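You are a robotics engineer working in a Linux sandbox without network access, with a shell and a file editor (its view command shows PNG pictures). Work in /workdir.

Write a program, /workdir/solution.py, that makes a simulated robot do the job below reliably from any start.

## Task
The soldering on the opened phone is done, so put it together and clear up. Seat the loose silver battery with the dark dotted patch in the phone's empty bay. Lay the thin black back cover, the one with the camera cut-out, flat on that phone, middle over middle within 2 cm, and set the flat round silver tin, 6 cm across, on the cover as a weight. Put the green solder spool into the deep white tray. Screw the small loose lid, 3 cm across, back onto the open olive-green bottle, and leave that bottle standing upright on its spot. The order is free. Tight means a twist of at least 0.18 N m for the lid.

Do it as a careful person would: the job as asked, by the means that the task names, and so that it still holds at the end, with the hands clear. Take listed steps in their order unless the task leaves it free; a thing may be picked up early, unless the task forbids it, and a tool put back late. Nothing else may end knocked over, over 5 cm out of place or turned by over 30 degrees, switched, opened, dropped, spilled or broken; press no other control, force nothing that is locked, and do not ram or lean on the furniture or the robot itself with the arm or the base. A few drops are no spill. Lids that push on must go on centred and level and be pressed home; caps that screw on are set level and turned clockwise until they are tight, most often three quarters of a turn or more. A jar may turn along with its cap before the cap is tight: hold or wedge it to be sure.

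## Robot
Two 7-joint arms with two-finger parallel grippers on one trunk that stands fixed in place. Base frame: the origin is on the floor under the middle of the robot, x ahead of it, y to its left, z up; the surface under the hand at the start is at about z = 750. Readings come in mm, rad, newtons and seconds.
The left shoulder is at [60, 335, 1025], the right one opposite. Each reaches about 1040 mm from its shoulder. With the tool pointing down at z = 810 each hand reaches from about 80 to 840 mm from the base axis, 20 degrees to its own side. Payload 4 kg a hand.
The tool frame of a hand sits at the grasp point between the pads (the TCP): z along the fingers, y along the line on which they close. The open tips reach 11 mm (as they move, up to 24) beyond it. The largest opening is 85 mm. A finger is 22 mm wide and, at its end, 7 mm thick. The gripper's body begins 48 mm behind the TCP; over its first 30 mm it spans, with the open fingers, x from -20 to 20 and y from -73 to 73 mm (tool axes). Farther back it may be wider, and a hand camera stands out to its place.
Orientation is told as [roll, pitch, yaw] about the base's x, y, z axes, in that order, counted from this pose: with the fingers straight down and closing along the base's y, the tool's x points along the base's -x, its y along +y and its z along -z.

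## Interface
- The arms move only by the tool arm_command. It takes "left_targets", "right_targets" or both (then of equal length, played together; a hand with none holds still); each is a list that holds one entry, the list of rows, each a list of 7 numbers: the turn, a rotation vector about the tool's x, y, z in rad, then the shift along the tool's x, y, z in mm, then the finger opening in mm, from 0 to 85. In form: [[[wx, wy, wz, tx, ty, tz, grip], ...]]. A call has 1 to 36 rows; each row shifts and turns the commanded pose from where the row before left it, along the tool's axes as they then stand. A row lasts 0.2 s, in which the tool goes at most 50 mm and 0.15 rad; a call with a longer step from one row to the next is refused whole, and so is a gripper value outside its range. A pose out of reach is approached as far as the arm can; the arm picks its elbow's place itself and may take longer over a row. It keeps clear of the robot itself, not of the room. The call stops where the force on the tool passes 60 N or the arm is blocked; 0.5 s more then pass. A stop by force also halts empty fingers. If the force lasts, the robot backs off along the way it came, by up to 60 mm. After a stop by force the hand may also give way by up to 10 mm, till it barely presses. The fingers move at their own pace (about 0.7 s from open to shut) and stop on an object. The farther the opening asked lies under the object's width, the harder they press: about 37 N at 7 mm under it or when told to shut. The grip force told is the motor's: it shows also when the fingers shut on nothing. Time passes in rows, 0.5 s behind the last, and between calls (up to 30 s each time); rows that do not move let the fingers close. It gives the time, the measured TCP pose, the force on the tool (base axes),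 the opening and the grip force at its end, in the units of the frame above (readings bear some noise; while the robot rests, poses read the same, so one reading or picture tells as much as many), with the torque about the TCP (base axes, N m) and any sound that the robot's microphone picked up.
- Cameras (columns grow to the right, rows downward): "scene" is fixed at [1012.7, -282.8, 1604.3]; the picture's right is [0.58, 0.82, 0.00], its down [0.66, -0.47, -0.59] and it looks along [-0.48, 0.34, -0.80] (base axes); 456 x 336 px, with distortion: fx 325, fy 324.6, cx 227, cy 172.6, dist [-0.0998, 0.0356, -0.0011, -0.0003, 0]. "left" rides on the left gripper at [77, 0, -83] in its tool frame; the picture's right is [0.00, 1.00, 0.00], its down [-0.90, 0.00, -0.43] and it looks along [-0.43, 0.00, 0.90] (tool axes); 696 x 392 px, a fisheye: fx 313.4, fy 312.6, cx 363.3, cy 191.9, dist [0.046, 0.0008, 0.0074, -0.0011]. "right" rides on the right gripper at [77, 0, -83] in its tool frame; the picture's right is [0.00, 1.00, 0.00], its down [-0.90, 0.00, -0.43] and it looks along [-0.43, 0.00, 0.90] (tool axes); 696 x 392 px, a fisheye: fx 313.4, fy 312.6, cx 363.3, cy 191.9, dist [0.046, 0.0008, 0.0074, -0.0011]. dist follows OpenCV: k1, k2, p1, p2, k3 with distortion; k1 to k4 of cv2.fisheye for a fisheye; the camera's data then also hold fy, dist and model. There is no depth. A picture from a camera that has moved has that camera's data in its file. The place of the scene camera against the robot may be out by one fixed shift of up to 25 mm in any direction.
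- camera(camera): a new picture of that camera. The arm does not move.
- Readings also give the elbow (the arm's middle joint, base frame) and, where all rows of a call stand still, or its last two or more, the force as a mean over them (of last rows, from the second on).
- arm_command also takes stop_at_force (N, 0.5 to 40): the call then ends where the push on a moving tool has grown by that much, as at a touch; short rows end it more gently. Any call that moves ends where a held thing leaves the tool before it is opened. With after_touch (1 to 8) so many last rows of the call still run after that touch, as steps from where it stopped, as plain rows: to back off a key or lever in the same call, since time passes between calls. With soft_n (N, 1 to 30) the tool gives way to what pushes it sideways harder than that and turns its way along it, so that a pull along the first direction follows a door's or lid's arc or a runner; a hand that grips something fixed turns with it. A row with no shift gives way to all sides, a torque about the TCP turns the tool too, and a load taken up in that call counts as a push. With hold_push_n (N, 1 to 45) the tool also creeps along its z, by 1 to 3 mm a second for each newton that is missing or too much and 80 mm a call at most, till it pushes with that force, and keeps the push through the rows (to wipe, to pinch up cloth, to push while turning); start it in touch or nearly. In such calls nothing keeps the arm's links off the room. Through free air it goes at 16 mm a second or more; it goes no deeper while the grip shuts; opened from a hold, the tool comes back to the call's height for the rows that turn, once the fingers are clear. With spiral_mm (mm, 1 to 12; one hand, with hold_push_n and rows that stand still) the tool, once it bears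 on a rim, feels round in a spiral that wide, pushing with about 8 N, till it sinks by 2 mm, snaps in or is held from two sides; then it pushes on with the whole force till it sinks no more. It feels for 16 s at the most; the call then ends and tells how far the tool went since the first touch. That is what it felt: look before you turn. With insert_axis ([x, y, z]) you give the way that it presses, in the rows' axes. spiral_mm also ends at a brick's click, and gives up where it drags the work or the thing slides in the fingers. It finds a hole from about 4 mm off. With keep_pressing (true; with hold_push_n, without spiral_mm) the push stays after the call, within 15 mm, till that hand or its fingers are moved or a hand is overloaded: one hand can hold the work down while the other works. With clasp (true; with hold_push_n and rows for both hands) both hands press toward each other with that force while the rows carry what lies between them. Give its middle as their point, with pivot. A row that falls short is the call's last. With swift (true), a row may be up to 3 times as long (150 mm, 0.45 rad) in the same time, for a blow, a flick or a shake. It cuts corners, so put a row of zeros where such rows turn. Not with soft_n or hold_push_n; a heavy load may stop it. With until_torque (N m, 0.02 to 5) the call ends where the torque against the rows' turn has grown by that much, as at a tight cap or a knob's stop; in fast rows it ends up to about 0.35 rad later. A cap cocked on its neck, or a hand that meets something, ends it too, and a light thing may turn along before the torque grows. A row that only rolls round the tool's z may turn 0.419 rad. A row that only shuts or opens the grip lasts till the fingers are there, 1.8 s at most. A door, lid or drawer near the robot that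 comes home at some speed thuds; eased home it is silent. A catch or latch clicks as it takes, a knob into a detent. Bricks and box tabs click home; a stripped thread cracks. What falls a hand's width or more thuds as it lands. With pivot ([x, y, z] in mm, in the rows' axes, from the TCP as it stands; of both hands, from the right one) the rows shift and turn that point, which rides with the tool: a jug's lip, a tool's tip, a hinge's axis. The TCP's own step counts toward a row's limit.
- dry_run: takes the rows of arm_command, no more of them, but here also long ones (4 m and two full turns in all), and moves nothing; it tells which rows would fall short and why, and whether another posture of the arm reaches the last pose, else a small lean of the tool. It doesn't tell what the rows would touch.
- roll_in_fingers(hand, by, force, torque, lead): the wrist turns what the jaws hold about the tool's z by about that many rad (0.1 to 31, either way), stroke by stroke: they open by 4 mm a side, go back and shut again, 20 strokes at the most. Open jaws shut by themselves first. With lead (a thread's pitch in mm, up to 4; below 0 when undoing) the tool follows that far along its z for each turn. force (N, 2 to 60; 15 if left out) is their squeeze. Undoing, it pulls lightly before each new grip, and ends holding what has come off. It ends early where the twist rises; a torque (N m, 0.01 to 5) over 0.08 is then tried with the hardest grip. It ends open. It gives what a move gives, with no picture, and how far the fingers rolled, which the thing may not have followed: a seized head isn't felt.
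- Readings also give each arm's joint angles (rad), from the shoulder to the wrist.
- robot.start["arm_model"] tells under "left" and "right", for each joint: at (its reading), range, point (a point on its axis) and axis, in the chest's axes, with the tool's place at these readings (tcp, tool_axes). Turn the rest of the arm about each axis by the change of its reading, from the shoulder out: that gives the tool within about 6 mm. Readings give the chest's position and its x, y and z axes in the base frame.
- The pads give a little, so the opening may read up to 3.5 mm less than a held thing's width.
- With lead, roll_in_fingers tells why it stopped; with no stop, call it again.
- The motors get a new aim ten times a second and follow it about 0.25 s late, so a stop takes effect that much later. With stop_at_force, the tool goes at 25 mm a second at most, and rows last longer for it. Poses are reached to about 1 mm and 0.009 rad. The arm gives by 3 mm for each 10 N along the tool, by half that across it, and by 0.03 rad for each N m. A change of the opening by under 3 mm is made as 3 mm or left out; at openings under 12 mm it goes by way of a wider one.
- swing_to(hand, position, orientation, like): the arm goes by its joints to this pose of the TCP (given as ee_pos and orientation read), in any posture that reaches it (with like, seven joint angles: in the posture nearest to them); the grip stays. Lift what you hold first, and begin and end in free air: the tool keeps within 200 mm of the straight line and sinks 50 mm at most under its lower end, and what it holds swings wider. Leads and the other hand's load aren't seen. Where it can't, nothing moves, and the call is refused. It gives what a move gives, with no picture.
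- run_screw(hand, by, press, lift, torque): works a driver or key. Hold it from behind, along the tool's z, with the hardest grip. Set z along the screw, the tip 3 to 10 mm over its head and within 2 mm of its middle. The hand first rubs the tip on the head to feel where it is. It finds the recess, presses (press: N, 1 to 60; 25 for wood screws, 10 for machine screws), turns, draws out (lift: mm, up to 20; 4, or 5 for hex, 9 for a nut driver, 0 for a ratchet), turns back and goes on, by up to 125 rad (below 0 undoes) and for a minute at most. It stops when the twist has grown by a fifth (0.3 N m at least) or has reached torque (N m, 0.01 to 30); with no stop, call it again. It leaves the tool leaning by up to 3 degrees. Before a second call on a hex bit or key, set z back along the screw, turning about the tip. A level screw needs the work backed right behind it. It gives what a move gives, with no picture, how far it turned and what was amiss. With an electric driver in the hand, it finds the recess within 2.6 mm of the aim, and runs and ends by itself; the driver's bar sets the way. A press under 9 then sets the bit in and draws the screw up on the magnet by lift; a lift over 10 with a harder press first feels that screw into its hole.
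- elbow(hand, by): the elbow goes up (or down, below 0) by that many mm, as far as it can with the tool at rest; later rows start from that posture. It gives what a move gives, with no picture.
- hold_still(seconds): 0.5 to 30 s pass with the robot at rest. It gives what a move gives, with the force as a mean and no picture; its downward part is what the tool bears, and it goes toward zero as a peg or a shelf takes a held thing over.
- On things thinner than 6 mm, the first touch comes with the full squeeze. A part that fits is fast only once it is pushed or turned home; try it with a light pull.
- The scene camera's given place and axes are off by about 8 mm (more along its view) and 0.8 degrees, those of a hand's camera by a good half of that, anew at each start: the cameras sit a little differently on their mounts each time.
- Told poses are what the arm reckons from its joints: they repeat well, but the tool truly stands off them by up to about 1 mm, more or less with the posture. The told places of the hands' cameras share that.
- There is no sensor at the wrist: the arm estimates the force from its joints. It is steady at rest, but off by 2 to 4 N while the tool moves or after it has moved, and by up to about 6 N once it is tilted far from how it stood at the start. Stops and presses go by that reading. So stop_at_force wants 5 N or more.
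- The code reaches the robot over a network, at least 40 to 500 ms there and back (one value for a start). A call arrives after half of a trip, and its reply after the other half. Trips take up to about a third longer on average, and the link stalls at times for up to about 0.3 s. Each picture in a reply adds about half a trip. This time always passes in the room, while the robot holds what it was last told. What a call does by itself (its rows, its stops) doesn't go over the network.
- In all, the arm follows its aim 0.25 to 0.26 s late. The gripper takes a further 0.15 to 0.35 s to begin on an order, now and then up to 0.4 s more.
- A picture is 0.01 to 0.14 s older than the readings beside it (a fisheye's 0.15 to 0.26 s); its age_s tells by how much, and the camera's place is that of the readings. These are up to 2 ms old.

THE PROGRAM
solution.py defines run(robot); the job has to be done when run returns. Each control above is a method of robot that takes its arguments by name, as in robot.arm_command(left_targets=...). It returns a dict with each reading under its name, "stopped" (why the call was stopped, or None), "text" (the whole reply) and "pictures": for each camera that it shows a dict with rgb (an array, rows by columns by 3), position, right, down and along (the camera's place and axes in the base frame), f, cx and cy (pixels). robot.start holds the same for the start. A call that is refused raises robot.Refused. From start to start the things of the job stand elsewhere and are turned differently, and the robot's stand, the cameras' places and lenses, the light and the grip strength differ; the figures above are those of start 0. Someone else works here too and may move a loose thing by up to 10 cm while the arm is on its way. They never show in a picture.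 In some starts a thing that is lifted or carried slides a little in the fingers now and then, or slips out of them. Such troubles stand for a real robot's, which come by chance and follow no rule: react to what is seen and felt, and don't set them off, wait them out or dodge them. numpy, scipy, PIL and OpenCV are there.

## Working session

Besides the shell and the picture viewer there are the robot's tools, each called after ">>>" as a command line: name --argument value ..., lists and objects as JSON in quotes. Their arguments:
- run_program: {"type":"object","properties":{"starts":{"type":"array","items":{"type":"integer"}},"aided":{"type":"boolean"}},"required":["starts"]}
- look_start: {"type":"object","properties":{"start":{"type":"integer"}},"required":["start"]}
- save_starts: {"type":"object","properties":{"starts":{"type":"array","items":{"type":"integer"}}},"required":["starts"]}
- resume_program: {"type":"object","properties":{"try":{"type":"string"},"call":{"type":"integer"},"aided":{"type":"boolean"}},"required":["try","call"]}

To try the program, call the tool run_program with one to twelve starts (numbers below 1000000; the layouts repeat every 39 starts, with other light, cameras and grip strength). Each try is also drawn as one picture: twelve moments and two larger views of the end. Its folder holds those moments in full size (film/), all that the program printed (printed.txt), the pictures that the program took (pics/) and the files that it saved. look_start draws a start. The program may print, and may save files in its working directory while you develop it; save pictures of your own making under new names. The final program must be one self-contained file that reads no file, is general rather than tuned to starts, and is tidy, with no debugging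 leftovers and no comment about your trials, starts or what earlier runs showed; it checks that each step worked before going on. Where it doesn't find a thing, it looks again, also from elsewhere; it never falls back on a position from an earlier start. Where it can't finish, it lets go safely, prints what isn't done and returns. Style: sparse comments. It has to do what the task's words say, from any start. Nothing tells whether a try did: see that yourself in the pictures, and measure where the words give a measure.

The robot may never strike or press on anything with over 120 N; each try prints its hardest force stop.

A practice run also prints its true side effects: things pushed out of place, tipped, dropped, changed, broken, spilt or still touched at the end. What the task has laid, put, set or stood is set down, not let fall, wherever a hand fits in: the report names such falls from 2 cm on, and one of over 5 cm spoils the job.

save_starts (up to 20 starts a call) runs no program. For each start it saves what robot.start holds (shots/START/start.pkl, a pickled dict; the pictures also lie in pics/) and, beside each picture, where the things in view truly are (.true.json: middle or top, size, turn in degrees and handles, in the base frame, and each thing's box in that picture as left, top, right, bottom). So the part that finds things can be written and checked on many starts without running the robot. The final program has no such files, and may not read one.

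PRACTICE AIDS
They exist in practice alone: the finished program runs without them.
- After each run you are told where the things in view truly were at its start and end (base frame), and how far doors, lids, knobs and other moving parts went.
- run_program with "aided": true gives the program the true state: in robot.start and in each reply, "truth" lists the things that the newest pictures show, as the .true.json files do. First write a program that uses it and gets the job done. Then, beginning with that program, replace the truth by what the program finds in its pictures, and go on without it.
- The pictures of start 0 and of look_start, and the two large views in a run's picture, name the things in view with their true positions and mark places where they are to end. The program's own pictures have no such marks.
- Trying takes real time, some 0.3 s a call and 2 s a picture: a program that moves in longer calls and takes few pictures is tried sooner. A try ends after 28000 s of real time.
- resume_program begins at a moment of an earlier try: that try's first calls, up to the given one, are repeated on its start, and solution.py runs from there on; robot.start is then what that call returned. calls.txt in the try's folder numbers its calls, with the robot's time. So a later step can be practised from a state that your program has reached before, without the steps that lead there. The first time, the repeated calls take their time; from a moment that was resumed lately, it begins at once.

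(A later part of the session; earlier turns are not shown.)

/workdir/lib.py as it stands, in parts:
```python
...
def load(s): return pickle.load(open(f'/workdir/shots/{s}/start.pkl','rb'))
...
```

View /workdir/runs/026_start6/film.png

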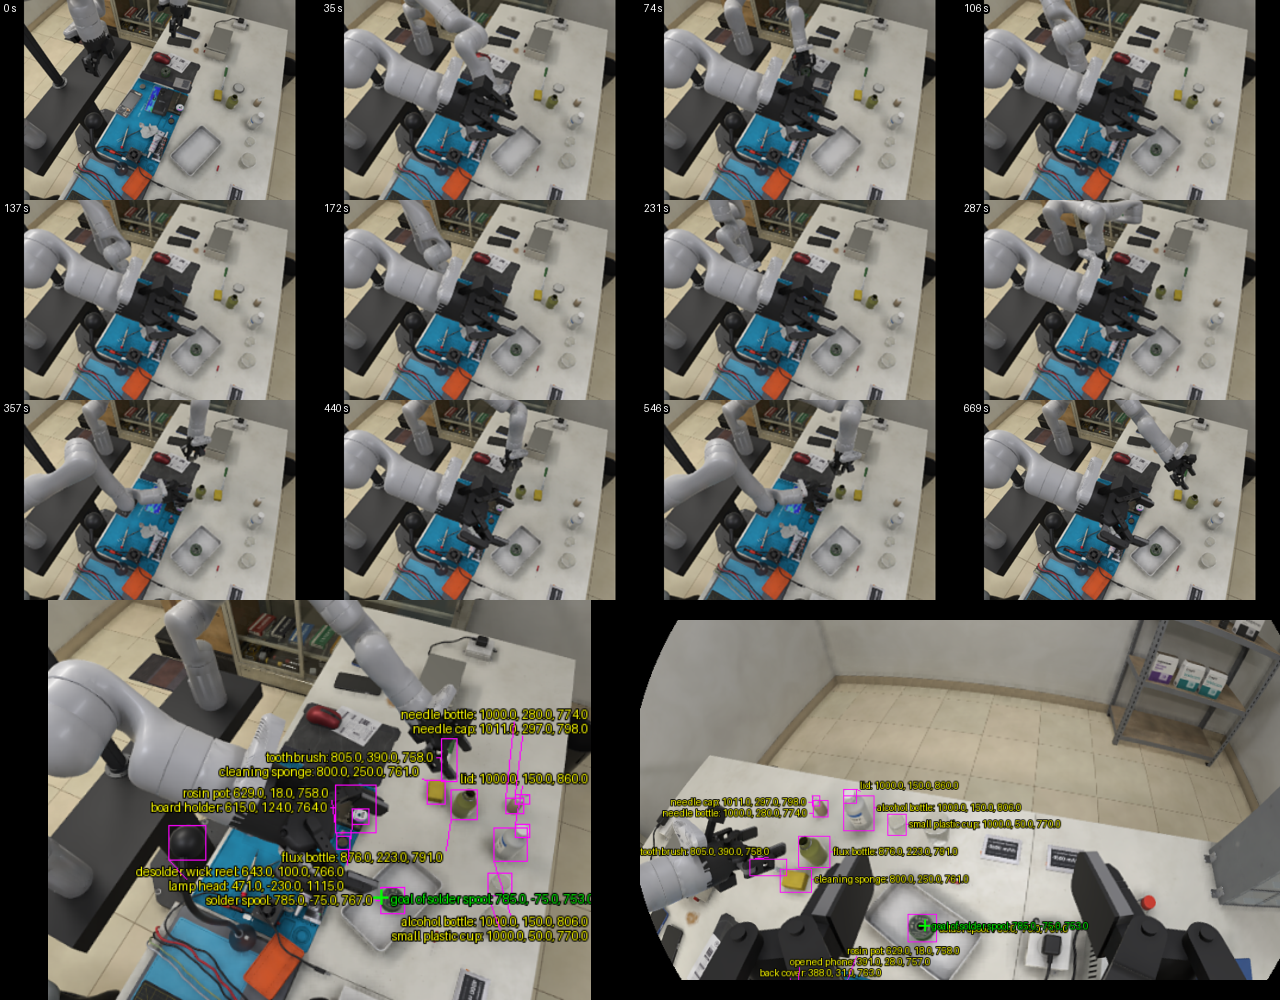

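```bash
cd /workdir; cat > j.py <<'E'
import sys,pickle,numpy as np
d=sys.argv[1]; a,b=int(sys.argv[2]),int(sys.argv[3]); h=sys.argv[4] if len(sys.argv)>4 else 'left'
L=pickle.load(open(f'runs/{d}/log.pkl','rb'))
for i in range(a,b+1):
    n,k,r=L[i]
    if h+'_joint angles' in r and n!='camera': print(i,n,r[h+'_ee_pos'],np.round(r[h+'_orientation'],2),np.round(r[h+'_joint angles'],2),r[h+'_elbow'],r[h+'_wrist_force'],r[h+'_torque'])
E
python j.py 026_start6 118 167; python - <<'E'
import pickle
L=pickle.load(open('/workdir/runs/026_start6/log.pkl','rb'))
for h in ('left','right'):
    m=L[0][2]['arm_model'][h]
    print(h,[j['range'] for j in m['joints']] if 'joints' in m else m)
T={}
for n,k,r in L:
    for t in r.get('truth',[]): T.setdefault(t['name'],t)
for n,t in sorted(T.items(),key=lambda x:-x[1].get('foot_top_z',[0,0])[1]): 
    if t.get('foot_top_z',[0,0])[1]>768: print(n,t.get('centre'),t.get('size'),t.get('yaw'),t.get('foot_top_z'))
E
```

```text
118 arm_command [356.7, 42.6, 849.1] [-0.    0.49  2.75] [ 1.23  0.41  0.35  2.36 -1.34 -0.11  0.82] [120.9, 173.1, 1410.0] [0.3, -0.6, 2.5] [0.06, 0.14, -0.09]
120 arm_command [355.1, 41.8, 894.8] [-0.    0.49  2.74] [ 0.98  0.26  0.02  2.3  -2.13 -0.3   1.64] [125.9, 241.0, 1431.0] [-2.0, 0.7, 2.4] [-0.17, -0.09, -0.05]
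121 arm_command [571.0, 142.2, 926.1] [ 0.    0.35 -2.84] [ 0.44  0.51 -0.07  1.66 -2.73 -0.77  2.07] [248.0, 247.1, 1392.0] [-2.8, 0.8, 1.4] [-0.32, -0.27, -0.22]
122 arm_command [570.4, 142.1, 926.7] [ 0.    0.35 -2.84] [ 0.45  0.51 -0.07  1.66 -2.72 -0.77  2.06] [246.1, 246.9, 1393.1] [-2.8, 1.2, 1.4] [-0.36, -0.31, -0.22]
124 arm_command [604.7, 312.8, 927.0] [-0.    0.35  2.45] [-0.82  1.05 -1.51  1.63 -2.05 -1.13  3.05] [299.9, 602.1, 1239.0] [-0.7, -0.8, 3.4] [0.26, 0.0, 0.01]
125 arm_command [605.2, 314.4, 926.9] [-0.    0.35  2.45] [-0.82  1.05 -1.51  1.63 -2.05 -1.14  3.06] [299.0, 602.0, 1238.8] [-0.8, -0.9, 2.7] [0.25, -0.07, -0.02]
127 arm_command [820.9, 232.0, 896.5] [0.   0.87 3.01] [-0.42  1.14 -1.12  1.51 -1.14 -0.71  1.81] [403.1, 494.2, 1205.8] [-0.4, 1.3, 2.9] [-0.21, 0.31, -0.22]
128 arm_command [820.8, 231.5, 837.5] [-0.    0.87  3.01] [-0.41  1.24 -1.09  1.53 -0.95 -0.72  1.68] [420.0, 496.9, 1165.0] [-1.4, 1.8, 2.8] [-0.25, 0.27, -0.25]
131 arm_command [838.9, 229.8, 822.8] [-0.    0.87  3.01] [-0.38  1.28 -1.06  1.46 -0.96 -0.69  1.7 ] [429.0, 487.9, 1151.9] [-2.9, 1.5, 1.9] [-0.31, 0.12, -0.17]
133 arm_command [856.7, 227.0, 807.4] [-0.    0.87  3.01] [-0.35  1.32 -1.05  1.38 -0.96 -0.67  1.74] [438.1, 479.0, 1133.9] [-1.7, 4.2, 3.1] [-0.51, 0.22, -0.55]
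135 arm_command [873.8, 225.4, 793.0] [-0.    0.87  3.01] [-0.32  1.35 -1.03  1.3  -0.98 -0.63  1.78] [445.9, 468.9, 1120.9] [-1.5, 3.2, 1.4] [-0.45, 0.02, -0.37]
136 arm_command [873.9, 224.7, 793.2] [-0.    0.87  3.01] [-0.32  1.35 -1.03  1.3  -0.98 -0.63  1.77] [446.1, 468.0, 1121.0] [-1.7, 3.0, 1.8] [-0.43, 0.0, -0.4]
137 arm_command [873.2, 225.5, 835.0] [-0.    0.87  3.01] [-0.33  1.28 -1.05  1.31 -1.1  -0.64  1.86] [436.9, 468.8, 1149.9] [-2.1, 1.7, 1.0] [-0.19, -0.01, -0.39]
138 arm_command [709.3, 218.6, 834.3] [-0.    0.88  2.97] [-0.5   1.21 -1.15  1.93 -0.75 -0.92  1.42] [399.0, 526.8, 1178.9] [-2.0, 1.9, 1.0] [-0.29, 0.12, -0.24]
139 arm_command [708.5, 218.0, 823.8] [-0.    0.88  2.97] [-0.5   1.23 -1.13  1.93 -0.72 -0.93  1.4 ] [402.0, 527.1, 1171.0] [-2.4, 2.5, 1.6] [-0.39, 0.16, -0.28]
140 arm_command [709.8, 218.6, 793.2] [-0.    0.88  2.97] [-0.49  1.3  -1.1   1.92 -0.64 -0.95  1.37] [412.0, 528.1, 1142.9] [-2.4, 2.8, 5.1] [-0.34, 0.43, -0.32]
141 arm_command [709.8, 218.7, 793.2] [-0.    0.88  2.97] [-0.49  1.3  -1.1   1.92 -0.64 -0.95  1.37] [412.0, 528.1, 1142.9] [-2.3, 2.7, 4.8] [-0.36, 0.39, -0.33]
142 arm_command [656.2, 227.8, 838.4] [-0.    0.88  2.97] [-0.55  1.18 -1.16  2.11 -0.7  -1.01  1.31] [385.1, 540.0, 1190.9] [-1.1, 3.2, 1.5] [-0.28, 0.11, -0.48]
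143 arm_command [656.3, 227.4, 838.2] [-0.    0.88  2.97] [-0.55  1.18 -1.16  2.11 -0.7  -1.01  1.31] [385.0, 538.9, 1190.9] [-1.1, 3.1, 1.5] [-0.29, 0.1, -0.48]
145 arm_command [655.3, 227.4, 894.7] [-0.    0.87  2.97] [-0.58  1.04 -1.24  2.09 -0.88 -0.94  1.38] [355.0, 535.0, 1244.0] [-1.7, 1.6, 2.0] [-0.23, 0.07, -0.34]
146 arm_command [408.1, 152.3, 894.7] [0.   0.   1.43] [-0.19  1.51 -2.1   1.9  -1.82 -2.05  3.06] [470.1, 423.1, 1054.0] [0.2, -0.9, 1.6] [0.05, 0.06, -0.1]
147 arm_command [408.3, 151.7, 847.6] [0.   0.   1.44] [-0.2   1.61 -2.04  1.96 -1.72 -2.02  3.06] [469.9, 425.8, 1014.9] [-0.9, -0.3, 0.8] [-0.06, -0.13, 0.04]
149 arm_command [407.2, 153.2, 801.7] [0.   0.   1.44] [-0.19  1.74 -2.02  2.   -1.61 -2.05  3.07] [465.1, 424.2, 961.0] [-0.5, -1.1, 1.2] [0.09, -0.14, 0.04]
150 arm_command [407.0, 153.9, 790.9] [ 0.01 -0.    1.44] [-0.2   1.75 -2.    2.   -1.59 -2.04  3.06] [464.0, 424.9, 954.9] [0.0, -1.2, 1.9] [0.16, -0.01, 0.09]
151 arm_command [406.8, 156.3, 780.9] [ 0.   -0.01  1.45] [-0.2   1.77 -1.98  2.02 -1.56 -2.04  3.06] [462.0, 427.0, 945.9] [0.5, -0.8, 2.7] [0.11, 0.03, -0.01]
152 arm_command [406.2, 157.4, 774.0] [ 0.01 -0.01  1.46] [-0.21  1.79 -1.98  2.02 -1.55 -2.04  3.06] [460.0, 428.0, 939.0] [-0.1, -1.8, 3.4] [0.19, -0.05, -0.07]
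153 arm_command [406.5, 157.8, 775.4] [ 0.01 -0.01  1.46] [-0.2   1.79 -1.99  2.02 -1.55 -2.05  3.06] [459.9, 427.0, 937.1] [0.0, -1.0, 3.5] [0.06, -0.07, -0.06]
154 arm_command [407.0, 157.4, 776.1] [ 0.   -0.01  1.47] [-0.2   1.79 -1.99  2.02 -1.54 -2.05  3.05] [459.9, 427.0, 937.1] [2.1, -1.6, 5.3] [-0.07, -0.17, -0.12]
155 arm_command [407.0, 157.7, 817.4] [ 0.   -0.01  1.46] [-0.25  1.58 -1.9   1.99 -1.7  -1.88  3.06] [464.0, 447.1, 1026.8] [0.7, 0.1, 0.3] [-0.05, 0.0, -0.11]
156 arm_command [454.2, 199.5, 817.9] [ 0.   -0.01  1.66] [-0.32  1.69 -2.03  1.9  -1.6  -2.05  3.06] [453.0, 473.9, 979.1] [-0.8, -0.1, 1.0] [-0.17, -0.18, 0.03]
157 arm_command [454.2, 199.2, 818.0] [ 0.   -0.01  1.66] [-0.32  1.69 -2.03  1.9  -1.6  -2.05  3.06] [453.0, 473.9, 979.1] [-0.9, -0.1, 0.9] [-0.18, -0.18, 0.02]
158 arm_command [409.0, 151.6, 817.6] [-0.   -0.    2.65] [-0.3   1.38 -1.69  1.98 -1.8  -1.61  1.93] [451.0, 462.2, 1111.0] [-1.2, 0.5, 0.5] [-0.16, -0.21, -0.11]
159 arm_command [409.3, 151.1, 806.2] [-0.   -0.    2.65] [-0.29  1.4  -1.67  1.98 -1.77 -1.59  1.93] [452.1, 461.1, 1103.9] [-0.6, 0.7, 1.5] [-0.08, -0.2, -0.07]
160 arm_command [409.1, 151.0, 777.7] [-0.   -0.    2.65] [-0.29  1.44 -1.62  2.   -1.71 -1.56  1.92] [456.0, 461.1, 1085.0] [-0.3, 0.8, 2.4] [-0.13, -0.12, -0.09]
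161 arm_command [409.1, 151.0, 777.7] [-0.   -0.    2.66] [-0.29  1.44 -1.62  2.   -1.71 -1.56  1.91] [456.0, 461.1, 1085.0] [-0.2, 0.4, 1.5] [-0.06, -0.16, -0.09]
162 arm_command [409.3, 151.5, 847.8] [-0.   -0.    2.66] [-0.3   1.33 -1.74  1.95 -1.86 -1.63  1.94] [444.7, 462.0, 1132.9] [-0.2, -0.5, 1.2] [0.01, -0.11, -0.01]
163 arm_command [409.0, 152.0, 847.3] [-0.   -0.    2.66] [-0.3   1.33 -1.74  1.95 -1.86 -1.63  1.94] [445.1, 463.0, 1133.1] [-0.1, -0.7, 1.7] [-0.05, 0.0, -0.08]
164 arm_command [409.7, 152.6, 894.9] [ 0.   -0.    2.66] [-0.31  1.25 -1.81  1.89 -1.95 -1.68  1.98] [435.1, 462.9, 1164.1] [-0.9, 0.2, 0.5] [-0.11, -0.18, -0.05]
165 arm_command [636.1, 246.0, 894.2] [0.   0.   2.34] [-0.3   1.47 -1.96  1.18 -1.52 -1.97  3.06] [453.9, 468.9, 1075.0] [-1.2, 0.1, 2.3] [-0.15, -0.25, -0.06]
166 swing_to [676.3, 260.5, 935.2] [0.   0.   2.28] [ 0.24  0.84  0.32  0.95 -0.24  1.39  0.89] [367.1, 260.9, 1303.8] [0.3, -0.4, 2.1] [0.0, 0.03, -0.06]
167 arm_command [675.5, 260.9, 882.4] [0.   0.   2.28] [ 0.24  0.88  0.3   1.04 -0.24  1.25  0.9 ] [377.0, 258.0, 1292.1] [-1.0, -0.3, 1.4] [-0.02, -0.16, 0.05]
left {'at': [0.51086, 0.46722, 0.87912, 1.50727, -0.3646, 1.3371, -2.74174], 'range': [[-3.05433, 3.05433], [-2.19911, 2.19911], [-3.05433, 3.05433], [0.03491, 2.53073], [-3.05433, 3.05433], [-2.04204, 2.04204], [-3.05433, 3.05433]], 'point': [[60.0, 330.0, -128.4], [62.6, 334.7, 0.0], [148.4, 293.9, 187.8], [232.9, 241.9, 373.5], [421.6, 315.2, 323.3], [516.6, 355.1, 298.9], [516.9, 355.1, 131.5]], 'axis': [[0.0, 0.0, -1.0], [0.4889, 0.8723, 0.0], [0.3929, -0.2202, 0.8928], [-0.2881, 0.8926, 0.3469], [0.8965, 0.3787, -0.2301], [-0.3892, 0.9212, 0.0], [0.0015, 0.0006, -1.0]], 'slides': [False, False, False, False, False, False, False], 'tcp': [517.1, 355.1, -10.6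], 'tool_axes': [[-1.0, 0.0, -0.0015], [0.0, 1.0, 0.0006], [0.0015, 0.0006, -1.0]]}
right {'at': [0.77737, 0.30386, 0.01326, 1.32139, -0.00401, 1.51652, 2.37679], 'range': [[-3.05433, 3.05433], [-2.19911, 2.19911], [-3.05433, 3.05433], [0.03491, 2.53073], [-3.05433, 3.05433], [-2.04204, 2.04204], [-3.05433, 3.05433]], 'point': [[60.0, -330.0, -128.4], [63.8, -333.8, 0.0], [113.1, -294.2, 200.7], [153.6, -245.5, 401.5], [299.3, -96.8, 390.1], [375.6, -23.5, 384.4], [375.4, -23.3, 216.9]], 'axis': [[0.0, 0.0, 1.0], [-0.7014, 0.7127, 0.0], [-0.2132, -0.2099, -0.9542], [-0.6924, 0.7215, -0.004], [-0.7206, -0.6912, 0.0543], [-0.6922, 0.7217, 0.0001], [0.0001, 0.0, 1.0]], 'slides': [False, False, False, False, False, False, False], 'tcp': [375.4, -23.3, 74.9], 'tool_axes': [[-1.0, 0.0003, 0.0001], [0.0003, 1.0, 0.0], [-0.0001, 0.0, -1.0]]}
alcohol bottle [1000.0, 150.0, 806.0] [52.0, 52.0, 113.0] -90.0 [750.0, 863.0]
flux bottle [875.0, 223.0, 791.0] [52.0, 52.0, 83.0] 73.0 [750.0, 833.0]
needle cap [1011.0, 297.0, 798.0] [53.0, 40.0, 49.0] -90.0 [773.0, 822.0]
big plastic cup [1000.0, -50.0, 785.0] [62.0, 59.0, 70.0] -90.0 [750.0, 820.0]
needle bottle [1000.0, 280.0, 774.0] [31.0, 31.0, 49.0] -90.0 [750.0, 799.0]
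computer mouse [426.0, 376.0, 771.0] [62.0, 108.0, 38.0] -91.0 [752.0, 790.0]
small plastic cup [1000.0, 50.0, 770.0] [42.0, 40.0, 40.0] -90.0 [750.0, 790.0]
black glue tube [637.0, -119.0, 765.0] [26.0, 39.0, 139.0] 26.0 [743.0, 787.0]
white glue tube [603.0, -118.0, 763.0] [26.0, 39.0, 139.0] -150.0 [743.0, 783.0]
cap of the black glue tube [636.0, -59.0, 770.0] [14.0, 12.0, 27.0] 26.0 [761.0, 779.0]
solder spool [489.0, 284.0, 765.0] [50.0, 50.0, 26.0] -93.0 [752.0, 778.0]
cap of the white glue tube [602.0, -178.0, 767.0] [14.0, 12.0, 27.0] -150.0 [759.0, 776.0]
board holder [615.0, 124.0, 764.0] [126.0, 86.0, 17.0] -90.0 [756.0, 773.0]
desolder wick reel [643.0, 100.0, 766.0] [41.0, 41.0, 7.0] -80.0 [762.0, 769.0]
```

```bash
cd /workdir; awk '/===== close_bottle/{f=1} f' runs/026_start7/trace.txt | cut -c1-200 | sed -n '25,190p'
```

```text
140 t214 l go<set_down<move_bottle [709.2, 214.2, 822.4] F [-0.2, 0.0, 0.1] g 50.3 q    
141 t218 l touch<set_down<move_bottle [711.0, 214.1, 792.6] F [-0.9, -0.5, 1.0] g 50.3 q  stopped in row 16 (left hand): the force on the tool changed by as muc  
142 t219 l set_grip<set_down<move_bottle [711.0, 214.1, 792.5] F [-1.1, -0.7, 0.7] g 59.6 q    
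143 t221 l go<draw_back<set_down [657.7, 223.9, 838.0] F [-1.1, -0.1, 0.3] g 59.6 q    
144 t222 l go<draw_back<set_down [657.3, 224.7, 838.0] F [-0.5, -0.2, -0.4] g 85.1 q    
145   pic ['check_place', 'move_bottle']
     LOC bottle 1 0.97 [711.  212.3] 0.0 z833.3  err [ 0.  -1.7] 0.0 ztrue [750.0, 833.0] tilt 0 
146 t224 l go<fly<visit [656.0, 225.7, 894.2] F [-1.7, -0.3, 1.3] g 85.1 q    
147 t228 l go<fly<visit [408.8, 149.1, 894.1] F [-1.0, 1.1, 0.9] g 48.5 q    
148 t229 l go<fly<visit [407.6, 148.5, 846.9] F [0.7, -0.1, 0.7] g 48.5 q    
149   pic ['visit', 'pick']
     LOC lid 1 0.97 [409.4 148.7] 0.0 z762.5  err [-0.6 -1.3] 0.0 ztrue [752.0, 763.0] tilt 0 
150 t230 l go<pick<start_lid [408.5, 148.9, 790.2] F [-0.5, 0.6, 1.6] g 48.5 q    
151 t233 l touch<pick<start_lid [409.2, 148.9, 773.9] F [0.4, 0.8, 2.7] g 48.5 q  stopped in row 10 (left hand): the force on the tool changed by as muc  
152 t234 l go<pick<start_lid [409.3, 149.3, 778.5] F [-0.8, 1.3, -0.2] g 48.5 q    
153 t235 l set_grip<pick<start_lid [409.0, 148.9, 778.2] F [0.0, 0.1, 0.7] g 31.1 q    
154 t236 l go<carry<start_lid [408.9, 148.7, 819.9] F [-1.3, 0.3, 1.1] g 31.1 q    
155 t239 l go<carry<start_lid [614.1, 327.6, 819.9] F [-0.2, 0.7, 0.4] g 31.1 q    
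156 t240 l go<start_lid<close_bottle [614.2, 327.5, 894.4] F [-0.5, 0.6, 0.6] g 31.1 q    
157 t244 r swing<steady_bottle<start_lid [630.3, 144.4, 951.6] F [-3.3, -2.1, 2.7] g 29.6 q [0.7, 0.8, -0.0, 1.9, 0.0, -0.9, 0.0]   
158 t246 r go<steady_bottle<start_lid [652.9, 163.1, 814.9] F [-2.9, -1.6, 1.5] g 84.7 q    
159 t248 l go<steady_bottle<start_lid [675.0, 254.5, 894.4] F [-1.1, 1.9, 1.5] g 31.1 q    
160   pic ['close_in', 'steady_bottle']
     LOC bottle 1 0.97 [710.1 211.9] 0.0 z833.3  err [-0.9 -2.1] 0.0 ztrue [750.0, 833.0] tilt 0 
161 t250 r go<close_in<steady_bottle [670.9, 177.8, 808.4] F [-3.6, -2.0, 2.1] g 84.7 q    
162   pic ['close_in', 'steady_bottle']
     LOC bottle 1 0.97 [710.3 212.3] 0.0 z833.3  err [-0.7 -1.7] 0.0 ztrue [750.0, 833.0] tilt 0 
163 t252 r go<close_in<steady_bottle [687.6, 193.0, 802.8] F [-3.4, -1.3, 0.7] g 84.7 q    
164   pic ['close_in', 'steady_bottle']
     LOC bottle 1 0.98 [710.3 212.3] 0.0 z833.3  err [-0.7 -1.7] 0.0 ztrue [750.0, 833.0] tilt 0 
165 t253 r go<close_in<steady_bottle [696.6, 199.9, 802.0] F [-3.7, -1.6, 5.0] g 84.7 q  stopped in row 4 (right hand): the force on the tool changed by as muc  
!!!!! let_go the right arm did not get there (stopped in row 4 (right hand): the force on the tool changed by as much as was asked; the commanded pose now lies on the row's line, as far along as the t
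166 t254 l go<release_bottle<let_go [673.5, 254.2, 904.1] F [-0.3, 1.6, 0.3] g 31.1 q    
167 t255 l go<release_bottle<let_go [612.8, 326.7, 904.6] F [0.4, 0.7, 1.1] g 31.1 q    
168 t256 r set_grip<release_bottle<let_go [696.7, 199.9, 801.7] F [-3.8, -1.9, 5.3] g 84.7 q    
169 t259 r go<release_bottle<let_go [640.9, 152.9, 949.4] F [-2.8, -2.1, 1.8] g 84.7 q    
170 t263 r swing<park_right<release_bottle [729.9, -190.1, 1240.4] F [-3.0, -0.6, 1.0] g 84.7 q [0.2, 0.2, -0.0, 1.5, -0.0, 0.3, 0.0]   
171 t265 l go<carry<let_go [612.2, 326.3, 819.1] F [-0.8, 1.5, 1.1] g 31.1 q    
172 t268 l go<carry<let_go [408.8, 148.0, 820.0] F [1.0, 0.7, 0.3] g 31.1 q    
173 t269 l go<set_down<let_go [408.9, 149.1, 807.1] F [-0.8, 0.8, 1.1] g 31.1 q    
174 t272 l touch<set_down<let_go [409.2, 148.4, 777.5] F [-1.3, 0.6, -0.1] g 31.1 q  stopped in row 14 (left hand): the force on the tool changed by as muc  
175 t273 l set_grip<set_down<let_go [409.2, 148.4, 777.5] F [-1.2, 0.1, -0.8] g 39.2 q    
176 t275 l go<draw_back<set_down [408.8, 148.3, 848.4] F [0.6, 0.9, 0.2] g 39.2 q    
177 t276 l go<draw_back<set_down [408.8, 148.1, 849.0] F [0.1, 1.5, 0.8] g 48.5 q    
178 t277 l go<fly<visit [408.9, 147.5, 895.7] F [-0.6, 0.6, -0.5] g 48.5 q    
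179 t280 l go<fly<visit [675.4, 253.2, 895.4] F [-0.1, 0.9, 1.0] g 48.5 q    
180 t281 l go<fly<visit [674.5, 253.7, 883.7] F [-0.6, 1.0, 0.2] g 48.5 q    
181   pic ['visit', 'over_bottle']
     LOC bottle 1 0.97 [710.1 212.2] 0.0 z833.3  err [-0.9 -1.8] 0.0 ztrue [750.0, 833.0] tilt 0 
182 t283 l go<fly<visit [674.4, 253.5, 894.3] F [0.6, 0.9, 0.7] g 48.5 q    
183 t285 l go<fly<visit [408.8, 149.0, 895.3] F [-0.5, 1.4, 1.0] g 48.5 q    
184 t286 l go<fly<visit [409.2, 148.7, 846.9] F [0.0, 0.3, 0.1] g 48.5 q    
185   pic ['visit', 'pick']
     LOC lid 1 0.98 [407.1 148.1] 0.0 z761.8  err [-0.9 -0.9] 0.0 ztrue [752.0, 763.0] tilt 0 
186 t288 l go<pick<start_lid [406.5, 148.2, 790.2] F [-0.6, 0.0, 0.5] g 48.5 q    
187 t290 l touch<pick<start_lid [407.4, 147.8, 773.8] F [-0.7, 2.4, 1.2] g 48.5 q  stopped in row 9 (left hand): the force on the tool changed by as much  
188 t291 l go<pick<start_lid [406.8, 149.1, 778.0] F [0.6, 0.5, 1.3] g 48.5 q    
189 t292 l set_grip<pick<start_lid [406.9, 149.0, 777.8] F [0.1, 0.2, 1.5] g 31.1 q    
190 t293 l go<carry<start_lid [406.8, 149.5, 820.6] F [0.5, 1.3, 0.1] g 31.1 q    
191 t296 l go<carry<start_lid [613.4, 327.5, 820.4] F [-1.2, 1.9, 0.9] g 31.1 q    
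192 t297 l go<start_lid<close_bottle [612.6, 326.6, 896.0] F [0.8, 0.6, -0.7] g 0.0 q  stopped in row 2 (left hand): the held thing left the tool; the comman  
!!!!! let_go the left arm did not get there (stopped in row 2 (left hand): the held thing left the tool; the commanded pose is now the measured one)
193 t299 l set_grip<let_go<let_go [612.6, 326.4, 895.8] F [0.1, 0.6, 0.9] g 47.7 q    
194 t302 l go<fly<look_round [570.1, 240.0, 925.8] F [0.7, 0.3, 0.5] g 85.1 q    
195 t303 l go<fly<look_round [570.0, 239.7, 925.5] F [0.2, 0.1, 0.8] g 85.1 q    
196   pic ['look_round', 'search']
197 t306 l go<fly<look_round [572.4, 414.9, 926.2] F [-1.0, -0.4, 0.4] g 85.1 q    
198 t307 l go<fly<look_round [572.6, 415.3, 925.4] F [-1.1, -0.6, 0.2] g 85.1 q    
199   pic ['look_round', 'search']
     LOC lid 2 0.96 [620.9 314.4] 0.0 z761.5  err [-0.1 -1.6] 0.0 ztrue [752.0, 763.0] tilt 0 
     SET lid 2 0.96 [620.8 314.5] 0.0 z762.6  err [-0.2 -1.5] 0.0 ztrue [752.0, 763.0] tilt 0 
     LOC lid 2 0.82 [620.7 316.6] 0.0 z769.5  err [-0.3  0.6] 0.0 ztrue [752.0, 763.0] tilt 0 LOW
     SET lid 2 0.96 [620.8 314.5] 0.0 z762.6  err [-0.2 -1.5] 0.0 ztrue [752.0, 763.0] tilt 0 
     LOC lid 2 0.62 [620.5 319. ] 0.0 z777.5  err [-0.5  3. ] 0.0 ztrue [752.0, 763.0] tilt 0 LOW
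     SET lid 2 0.96 [620.9 314.5] 0.0 z762.7  err [-0.1 -1.5] 0.0 ztrue [752.0, 763.0] tilt 0 
200 t309 l go<fly<visit [675.4, 254.8, 894.7] F [-1.2, 1.9, 1.3] g 50.3 q    
201 t310 l go<fly<visit [675.1, 254.1, 883.2] F [-0.1, 0.8, 1.0] g 50.3 q    
202   pic ['visit', 'over_bottle']
     LOC bottle 1 0.96 [710.  212.3] 0.0 z833.3  err [-1.  -1.7] 0.0 ztrue [750.0, 833.0] tilt 0 
203 t312 l go<fly<visit [675.9, 254.0, 894.9] F [-1.5, -0.1, 0.8] g 50.3 q    
204 t314 l go<fly<visit [620.9, 315.6, 895.1] F [-0.2, -0.2, 0.2] g 47.4 q    
205 t315 l go<fly<visit [620.9, 314.7, 847.4] F [-0.7, 0.2, 1.6] g 47.4 q    
206   pic ['visit', 'pick']
     LOC lid 1 0.99 [620.9 314.3] 0.0 z762.6  err [-0.1 -1.7] 0.0 ztrue [752.0, 763.0] tilt 0 
207 t316 l go<pick<start_lid [621.2, 314.3, 791.4] F [-0.5, 1.1, 1.4] g 47.4 q    
208 t319 l touch<pick<start_lid [621.5, 313.9, 773.4] F [0.1, -0.1, 1.3] g 47.4 q  stopped in row 11 (left hand): the force on the tool changed by as muc  
209 t320 l go<pick<start_lid [620.8, 314.9, 777.9] F [-0.6, 0.5, 1.1] g 47.4 q    
210 t321 l set_grip<pick<start_lid [620.4, 314.7, 777.6] F [-0.6, 0.3, -0.7] g 31.1 q    
211 t322 l go<carry<start_lid [619.4, 315.0, 819.1] F [-0.5, 0.6, -0.4] g 31.1 q    
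212 t325 l go<carry<start_lid [612.6, 327.4, 819.1] F [-0.4, 0.6, 1.1] g 31.1 q    
213 t326 l go<start_lid<close_bottle [612.8, 327.3, 895.3] F [-0.7, 0.6, 1.2] g 31.1 q    
214 t330 r swing<steady_bottle<start_lid [629.4, 144.5, 951.8] F [-1.8, -2.3, 2.8] g 84.7 q [0.7, 0.8, -0.0, 1.9, 0.0, -0.9, 0.0]   
215 t332 r go<steady_bottle<start_lid [651.8, 163.0, 814.4] F [-2.3, -1.2, 1.5] g 84.7 q    
216 t333 l go<steady_bottle<start_lid [673.4, 254.6, 894.5] F [-0.5, 1.4, 1.2] g 31.1 q    
217   pic ['close_in', 'steady_bottle']
     LOC bottle 1 0.98 [709.7 212.3] 0.0 z833.3  err [-1.3 -1.7] 0.0 ztrue [750.0, 833.0] tilt 0 
218 t335 r go<close_in<steady_bottle [669.3, 177.7, 808.6] F [-2.7, -2.0, 2.4] g 84.7 q    
219   pic ['close_in', 'steady_bottle']
     LOC bottle 1 0.97 [709.9 212.4] 0.0 z833.3  err [-1.1 -1.6] 0.0 ztrue [750.0, 833.0] tilt 0 
220 t337 r go<close_in<steady_bottle [685.9, 192.7, 801.8] F [-2.5, -2.8, 1.4] g 84.7 q    
221   pic ['close_in', 'steady_bottle']
     LOC bottle 1 0.97 [709.8 212.4] 0.0 z833.3  err [-1.2 -1.6] 0.0 ztrue [750.0, 833.0] tilt 0 
222 t339 r go<close_in<steady_bottle [700.1, 203.5, 801.5] F [-3.8, -3.5, 4.0] g 84.7 q  stopped in row 5 (right hand): the force on the tool changed by as muc  
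!!!!! let_go the right arm did not get there (stopped in row 5 (right hand): the force on the tool changed by as much as was asked; the commanded pose now lies on the row's line, as far along as the t
223 t339 l go<release_bottle<let_go [672.3, 255.2, 905.1] F [-0.7, 1.5, 0.5] g 31.1 q    
224 t341 l go<release_bottle<let_go [610.6, 326.9, 904.6] F [0.0, 2.8, 1.3] g 31.1 q    
225 t341 r set_grip<release_bottle<let_go [700.1, 203.6, 801.7] F [-2.9, -3.0, 3.1] g 84.7 q    
226 t344 r go<release_bottle<let_go [644.2, 157.0, 950.9] F [-1.6, -2.7, 1.4] g 84.7 q    
227 t348 r swing<park_right<release_bottle [729.8, -190.4, 1240.1] F [-2.8, -0.3, 0.4] g 84.7 q [0.2, 0.2, -0.1, 1.5, 0.0, 0.3, 0.0]   
228 t350 l go<carry<let_go [610.0, 326.1, 818.8] F [0.9, -0.2, 1.7] g 31.1 q    
229 t353 l go<carry<let_go [409.2, 146.9, 818.4] F [-1.5, 1.0, 1.6] g 31.1 q    
230 t353 l go<set_down<let_go [409.4, 146.9, 806.6] F [-1.2, 2.7, 0.1] g 31.1 q    
231 t356 l touch<set_down<let_go [410.0, 147.4, 777.7] F [-1.1, 2.2, 1.2] g 31.1 q  stopped in row 11 (left hand): the force on the tool changed by as muc  
232 t357 l set_grip<set_down<let_go [409.2, 146.9, 777.9] F [0.7, 0.6, -0.1] g 39.2 q    
233 t359 l go<draw_back<set_down [408.2, 146.7, 848.1] F [-0.7, 0.5, 0.3] g 39.2 q    
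234 t360 l go<draw_back<set_down [408.3, 146.6, 847.9] F [-0.8, 0.6, 0.5] g 48.5 q    
235 t362 l go<fly<visit [407.8, 145.9, 895.1] F [-1.0, 1.0, -0.6] g 48.5 q    
236 t364 l go<fly<visit [674.0, 253.6, 894.6] F [-0.6, 1.3, 0.9] g 51.1 q    
237 t365 l go<fly<visit [674.2, 253.4, 883.1] F [0.0, -0.2, 1.2] g 51.1 q    
238   pic ['visit', 'over_bottle']
     LOC bottle 1 0.97 [710.1 212.4] 0.0 z833.3  err [-0.9 -1.6] 0.0 ztrue [750.0, 833.0] tilt 0 
239 t366 l go<fly<visit [673.7, 252.4, 895.0] F [0.6, 0.2, 0.1] g 51.1 q    
240 t368 l go<fly<visit [408.7, 148.1, 895.0] F [1.2, 1.2, 1.0] g 48.5 q    
241 t370 l go<fly<visit [408.7, 148.0, 848.1] F [0.2, 0.4, 0.5] g 48.5 q    
242   pic ['visit', 'pick']
     LOC lid 1 0.98 [408.5 145.7] 0.0 z762.7  err [-0.5 -1.3] 0.0 ztrue [752.0, 763.0] tilt 0 
243 t371 l go<pick<start_lid [407.8, 145.1, 791.6] F [-0.8, 0.8, 0.1] g 48.5 q    
244 t374 l touch<pick<start_lid [407.9, 144.6, 773.7] F [-0.7, 0.2, 1.9] g 48.5 q  stopped in row 10 (left hand): the force on the tool changed by as muc  
245 t374 l go<pick<start_lid [408.9, 146.6, 778.5] F [-0.3, 0.7, 0.6] g 48.5 q    
246 t376 l set_grip<pick<start_lid [409.0, 146.4, 778.5] F [-0.4, 0.7, 0.8] g 31.1 q    
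247 t377 l go<carry<start_lid [409.1, 147.0, 820.2] F [0.2, 0.7, 0.6] g 31.1 q    
248 t380 l go<carry<start_lid [613.3, 327.6, 819.9] F [1.2, 1.3, 1.2] g 31.1 q    
249 t381 l go<start_lid<close_bottle [613.2, 327.3, 895.0] F [-0.8, 1.1, 0.4] g 31.1 q    
250 t385 r swing<steady_bottle<start_lid [629.7, 145.0, 952.2] F [-2.9, -3.8, 2.0] g 84.7 q [0.7, 0.8, -0.0, 1.9, 0.0, -0.9, 0.0]   
251 t386 r go<steady_bottle<start_lid [652.8, 161.7, 814.7] F [-2.7, -2.0, 2.3] g 84.7 q    
252 t388 l go<steady_bottle<start_lid [674.6, 255.4, 894.6] F [-1.0, 0.3, 1.3] g 31.1 q    
253   pic ['close_in', 'steady_bottle']
     LOC bottle 1 0.98 [710.2 212.4] 0.0 z833.3  err [-0.8 -1.6] 0.0 ztrue [750.0, 833.0] tilt 0 
254 t390 r go<close_in<steady_bottle [670.0, 177.4, 808.4] F [-3.0, -2.8, 2.0] g 84.7 q    
255   pic ['close_in', 'steady_bottle']
     LOC bottle 1 0.98 [710.2 212.4] 0.0 z833.3  err [-0.8 -1.6] 0.0 ztrue [750.0, 833.0] tilt 0 
256 t392 r go<close_in<steady_bottle [686.8, 191.8, 802.3] F [-3.2, -1.8, 1.9] g 84.7 q    
257   pic ['close_in', 'steady_bottle']
     LOC bottle 1 0.97 [710.2 212.2] 0.0 z833.3  err [-0.8 -1.8] 0.0 ztrue [750.0, 833.0] tilt 0 
258 t394 r go<close_in<steady_bottle [703.2, 205.3, 797.4] F [-6.1, -4.4, 5.3] g 84.7 q    
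259 t395 r set_grip<steady_bottle<start_lid [703.4, 205.6, 797.4] F [-4.6, -3.8, 4.2] g 51.4 q    
260   pic ['steady_bottle', 'start_lid']
     LOC bottle 1 0.98 [713.4 209.9] 0.0 z833.3  err [-0.6 -2.1] 0.0 ztrue [750.0, 833.0] tilt 0 
261 t400 l go<steady_bottle<start_lid [714.0, 210.3, 895.1] F [-0.6, 0.4, 0.7] g 31.1 q    
262 t401 l go<start_lid<close_bottle [713.0, 210.5, 871.1] F [-1.3, 1.1, 1.7] g 31.1 q    
263 t403 l touch<start_lid<close_bottle [714.1, 210.5, 859.1] F [-1.6, 1.8, 1.0] g 31.1 q  stopped in row 10 (left hand): the force on the tool changed by as muc  
264 t405 l start_lid<close_bottle [714.5, 210.5, 858.9] F [-3.0, 2.7, 9.7] g 31.1 q    
265 t421 l start_lid<close_bottle [714.1, 209.3, 854.4] F [3.1, 3.2, 8.9] g 31.1 q    
266 t429 l close_bottle [710.4, 207.7, 847.4] F [0.1, 0.5, 0.9] g 47.4 q [0.1, 1.0, -0.2, 0.8, 0.2, 1.3, -0.2]  1.606 2
267 t432 l go<close_bottle [712.8, 209.4, 850.7] F [0.0, 0.2, 0.8] g 47.4 q    
268 t440 l close_bottle [713.0, 210.2, 850.3] F [-0.7, 0.5, 0.9] g 47.7 q [0.1, 1.0, -0.1, 0.8, 0.1, 1.3, -0.1]  1.606 2
269 t443 l go<close_bottle [713.4, 210.3, 851.8] F [-0.5, 1.0, 0.8] g 47.7 q    
270 t458 l close_bottle [714.3, 210.1, 850.7] F [0.8, 0.5, 1.4] g 47.4 q [0.1, 1.0, -0.1, 0.8, 0.1, 1.3, -0.1] the twist at the wrist rose to the torque asked for 1.1 3
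271 t462 l go<close_bottle [712.5, 210.5, 851.8] F [0.3, 0.5, 2.4] g 47.4 q    
272 t474 l close_bottle [712.9, 210.4, 852.2] F [-0.6, 0.8, 1.4] g 47.7 q [0.2, 1.0, 0.2, 0.8, -0.2, 1.3, -1.5] the twist at the wrist rose to the torque asked for 0.035 2
273 t475 l set_grip<release_bottle<close_bottle [712.9, 210.4, 852.2] F [-0.6, 1.1, 1.1] g 51.1 q    
274 t477 l go<release_bottle<close_bottle [713.6, 210.3, 905.2] F [0.2, 0.7, -1.3] g 51.4 q    
275 t478 l go<release_bottle<close_bottle [617.0, 325.1, 904.9] F [0.7, 0.8, 1.3] g 51.4 q    
276 t480 r set_grip<release_bottle<close_bottle [704.2, 205.0, 797.4] F [-2.8, -2.7, 1.9] g 85.1 q    
277 t482 r go<release_bottle<close_bottle [648.9, 159.4, 947.2] F [-2.5, -2.0, 1.9] g 85.1 q    
278 t486 r swing<park_right<release_bottle [730.1, -190.5, 1240.6] F [-3.0, -0.8, 0.8] g 85.1 q [0.2, 0.2, -0.1, 1.5, 0.0, 0.3, -0.0]   
```

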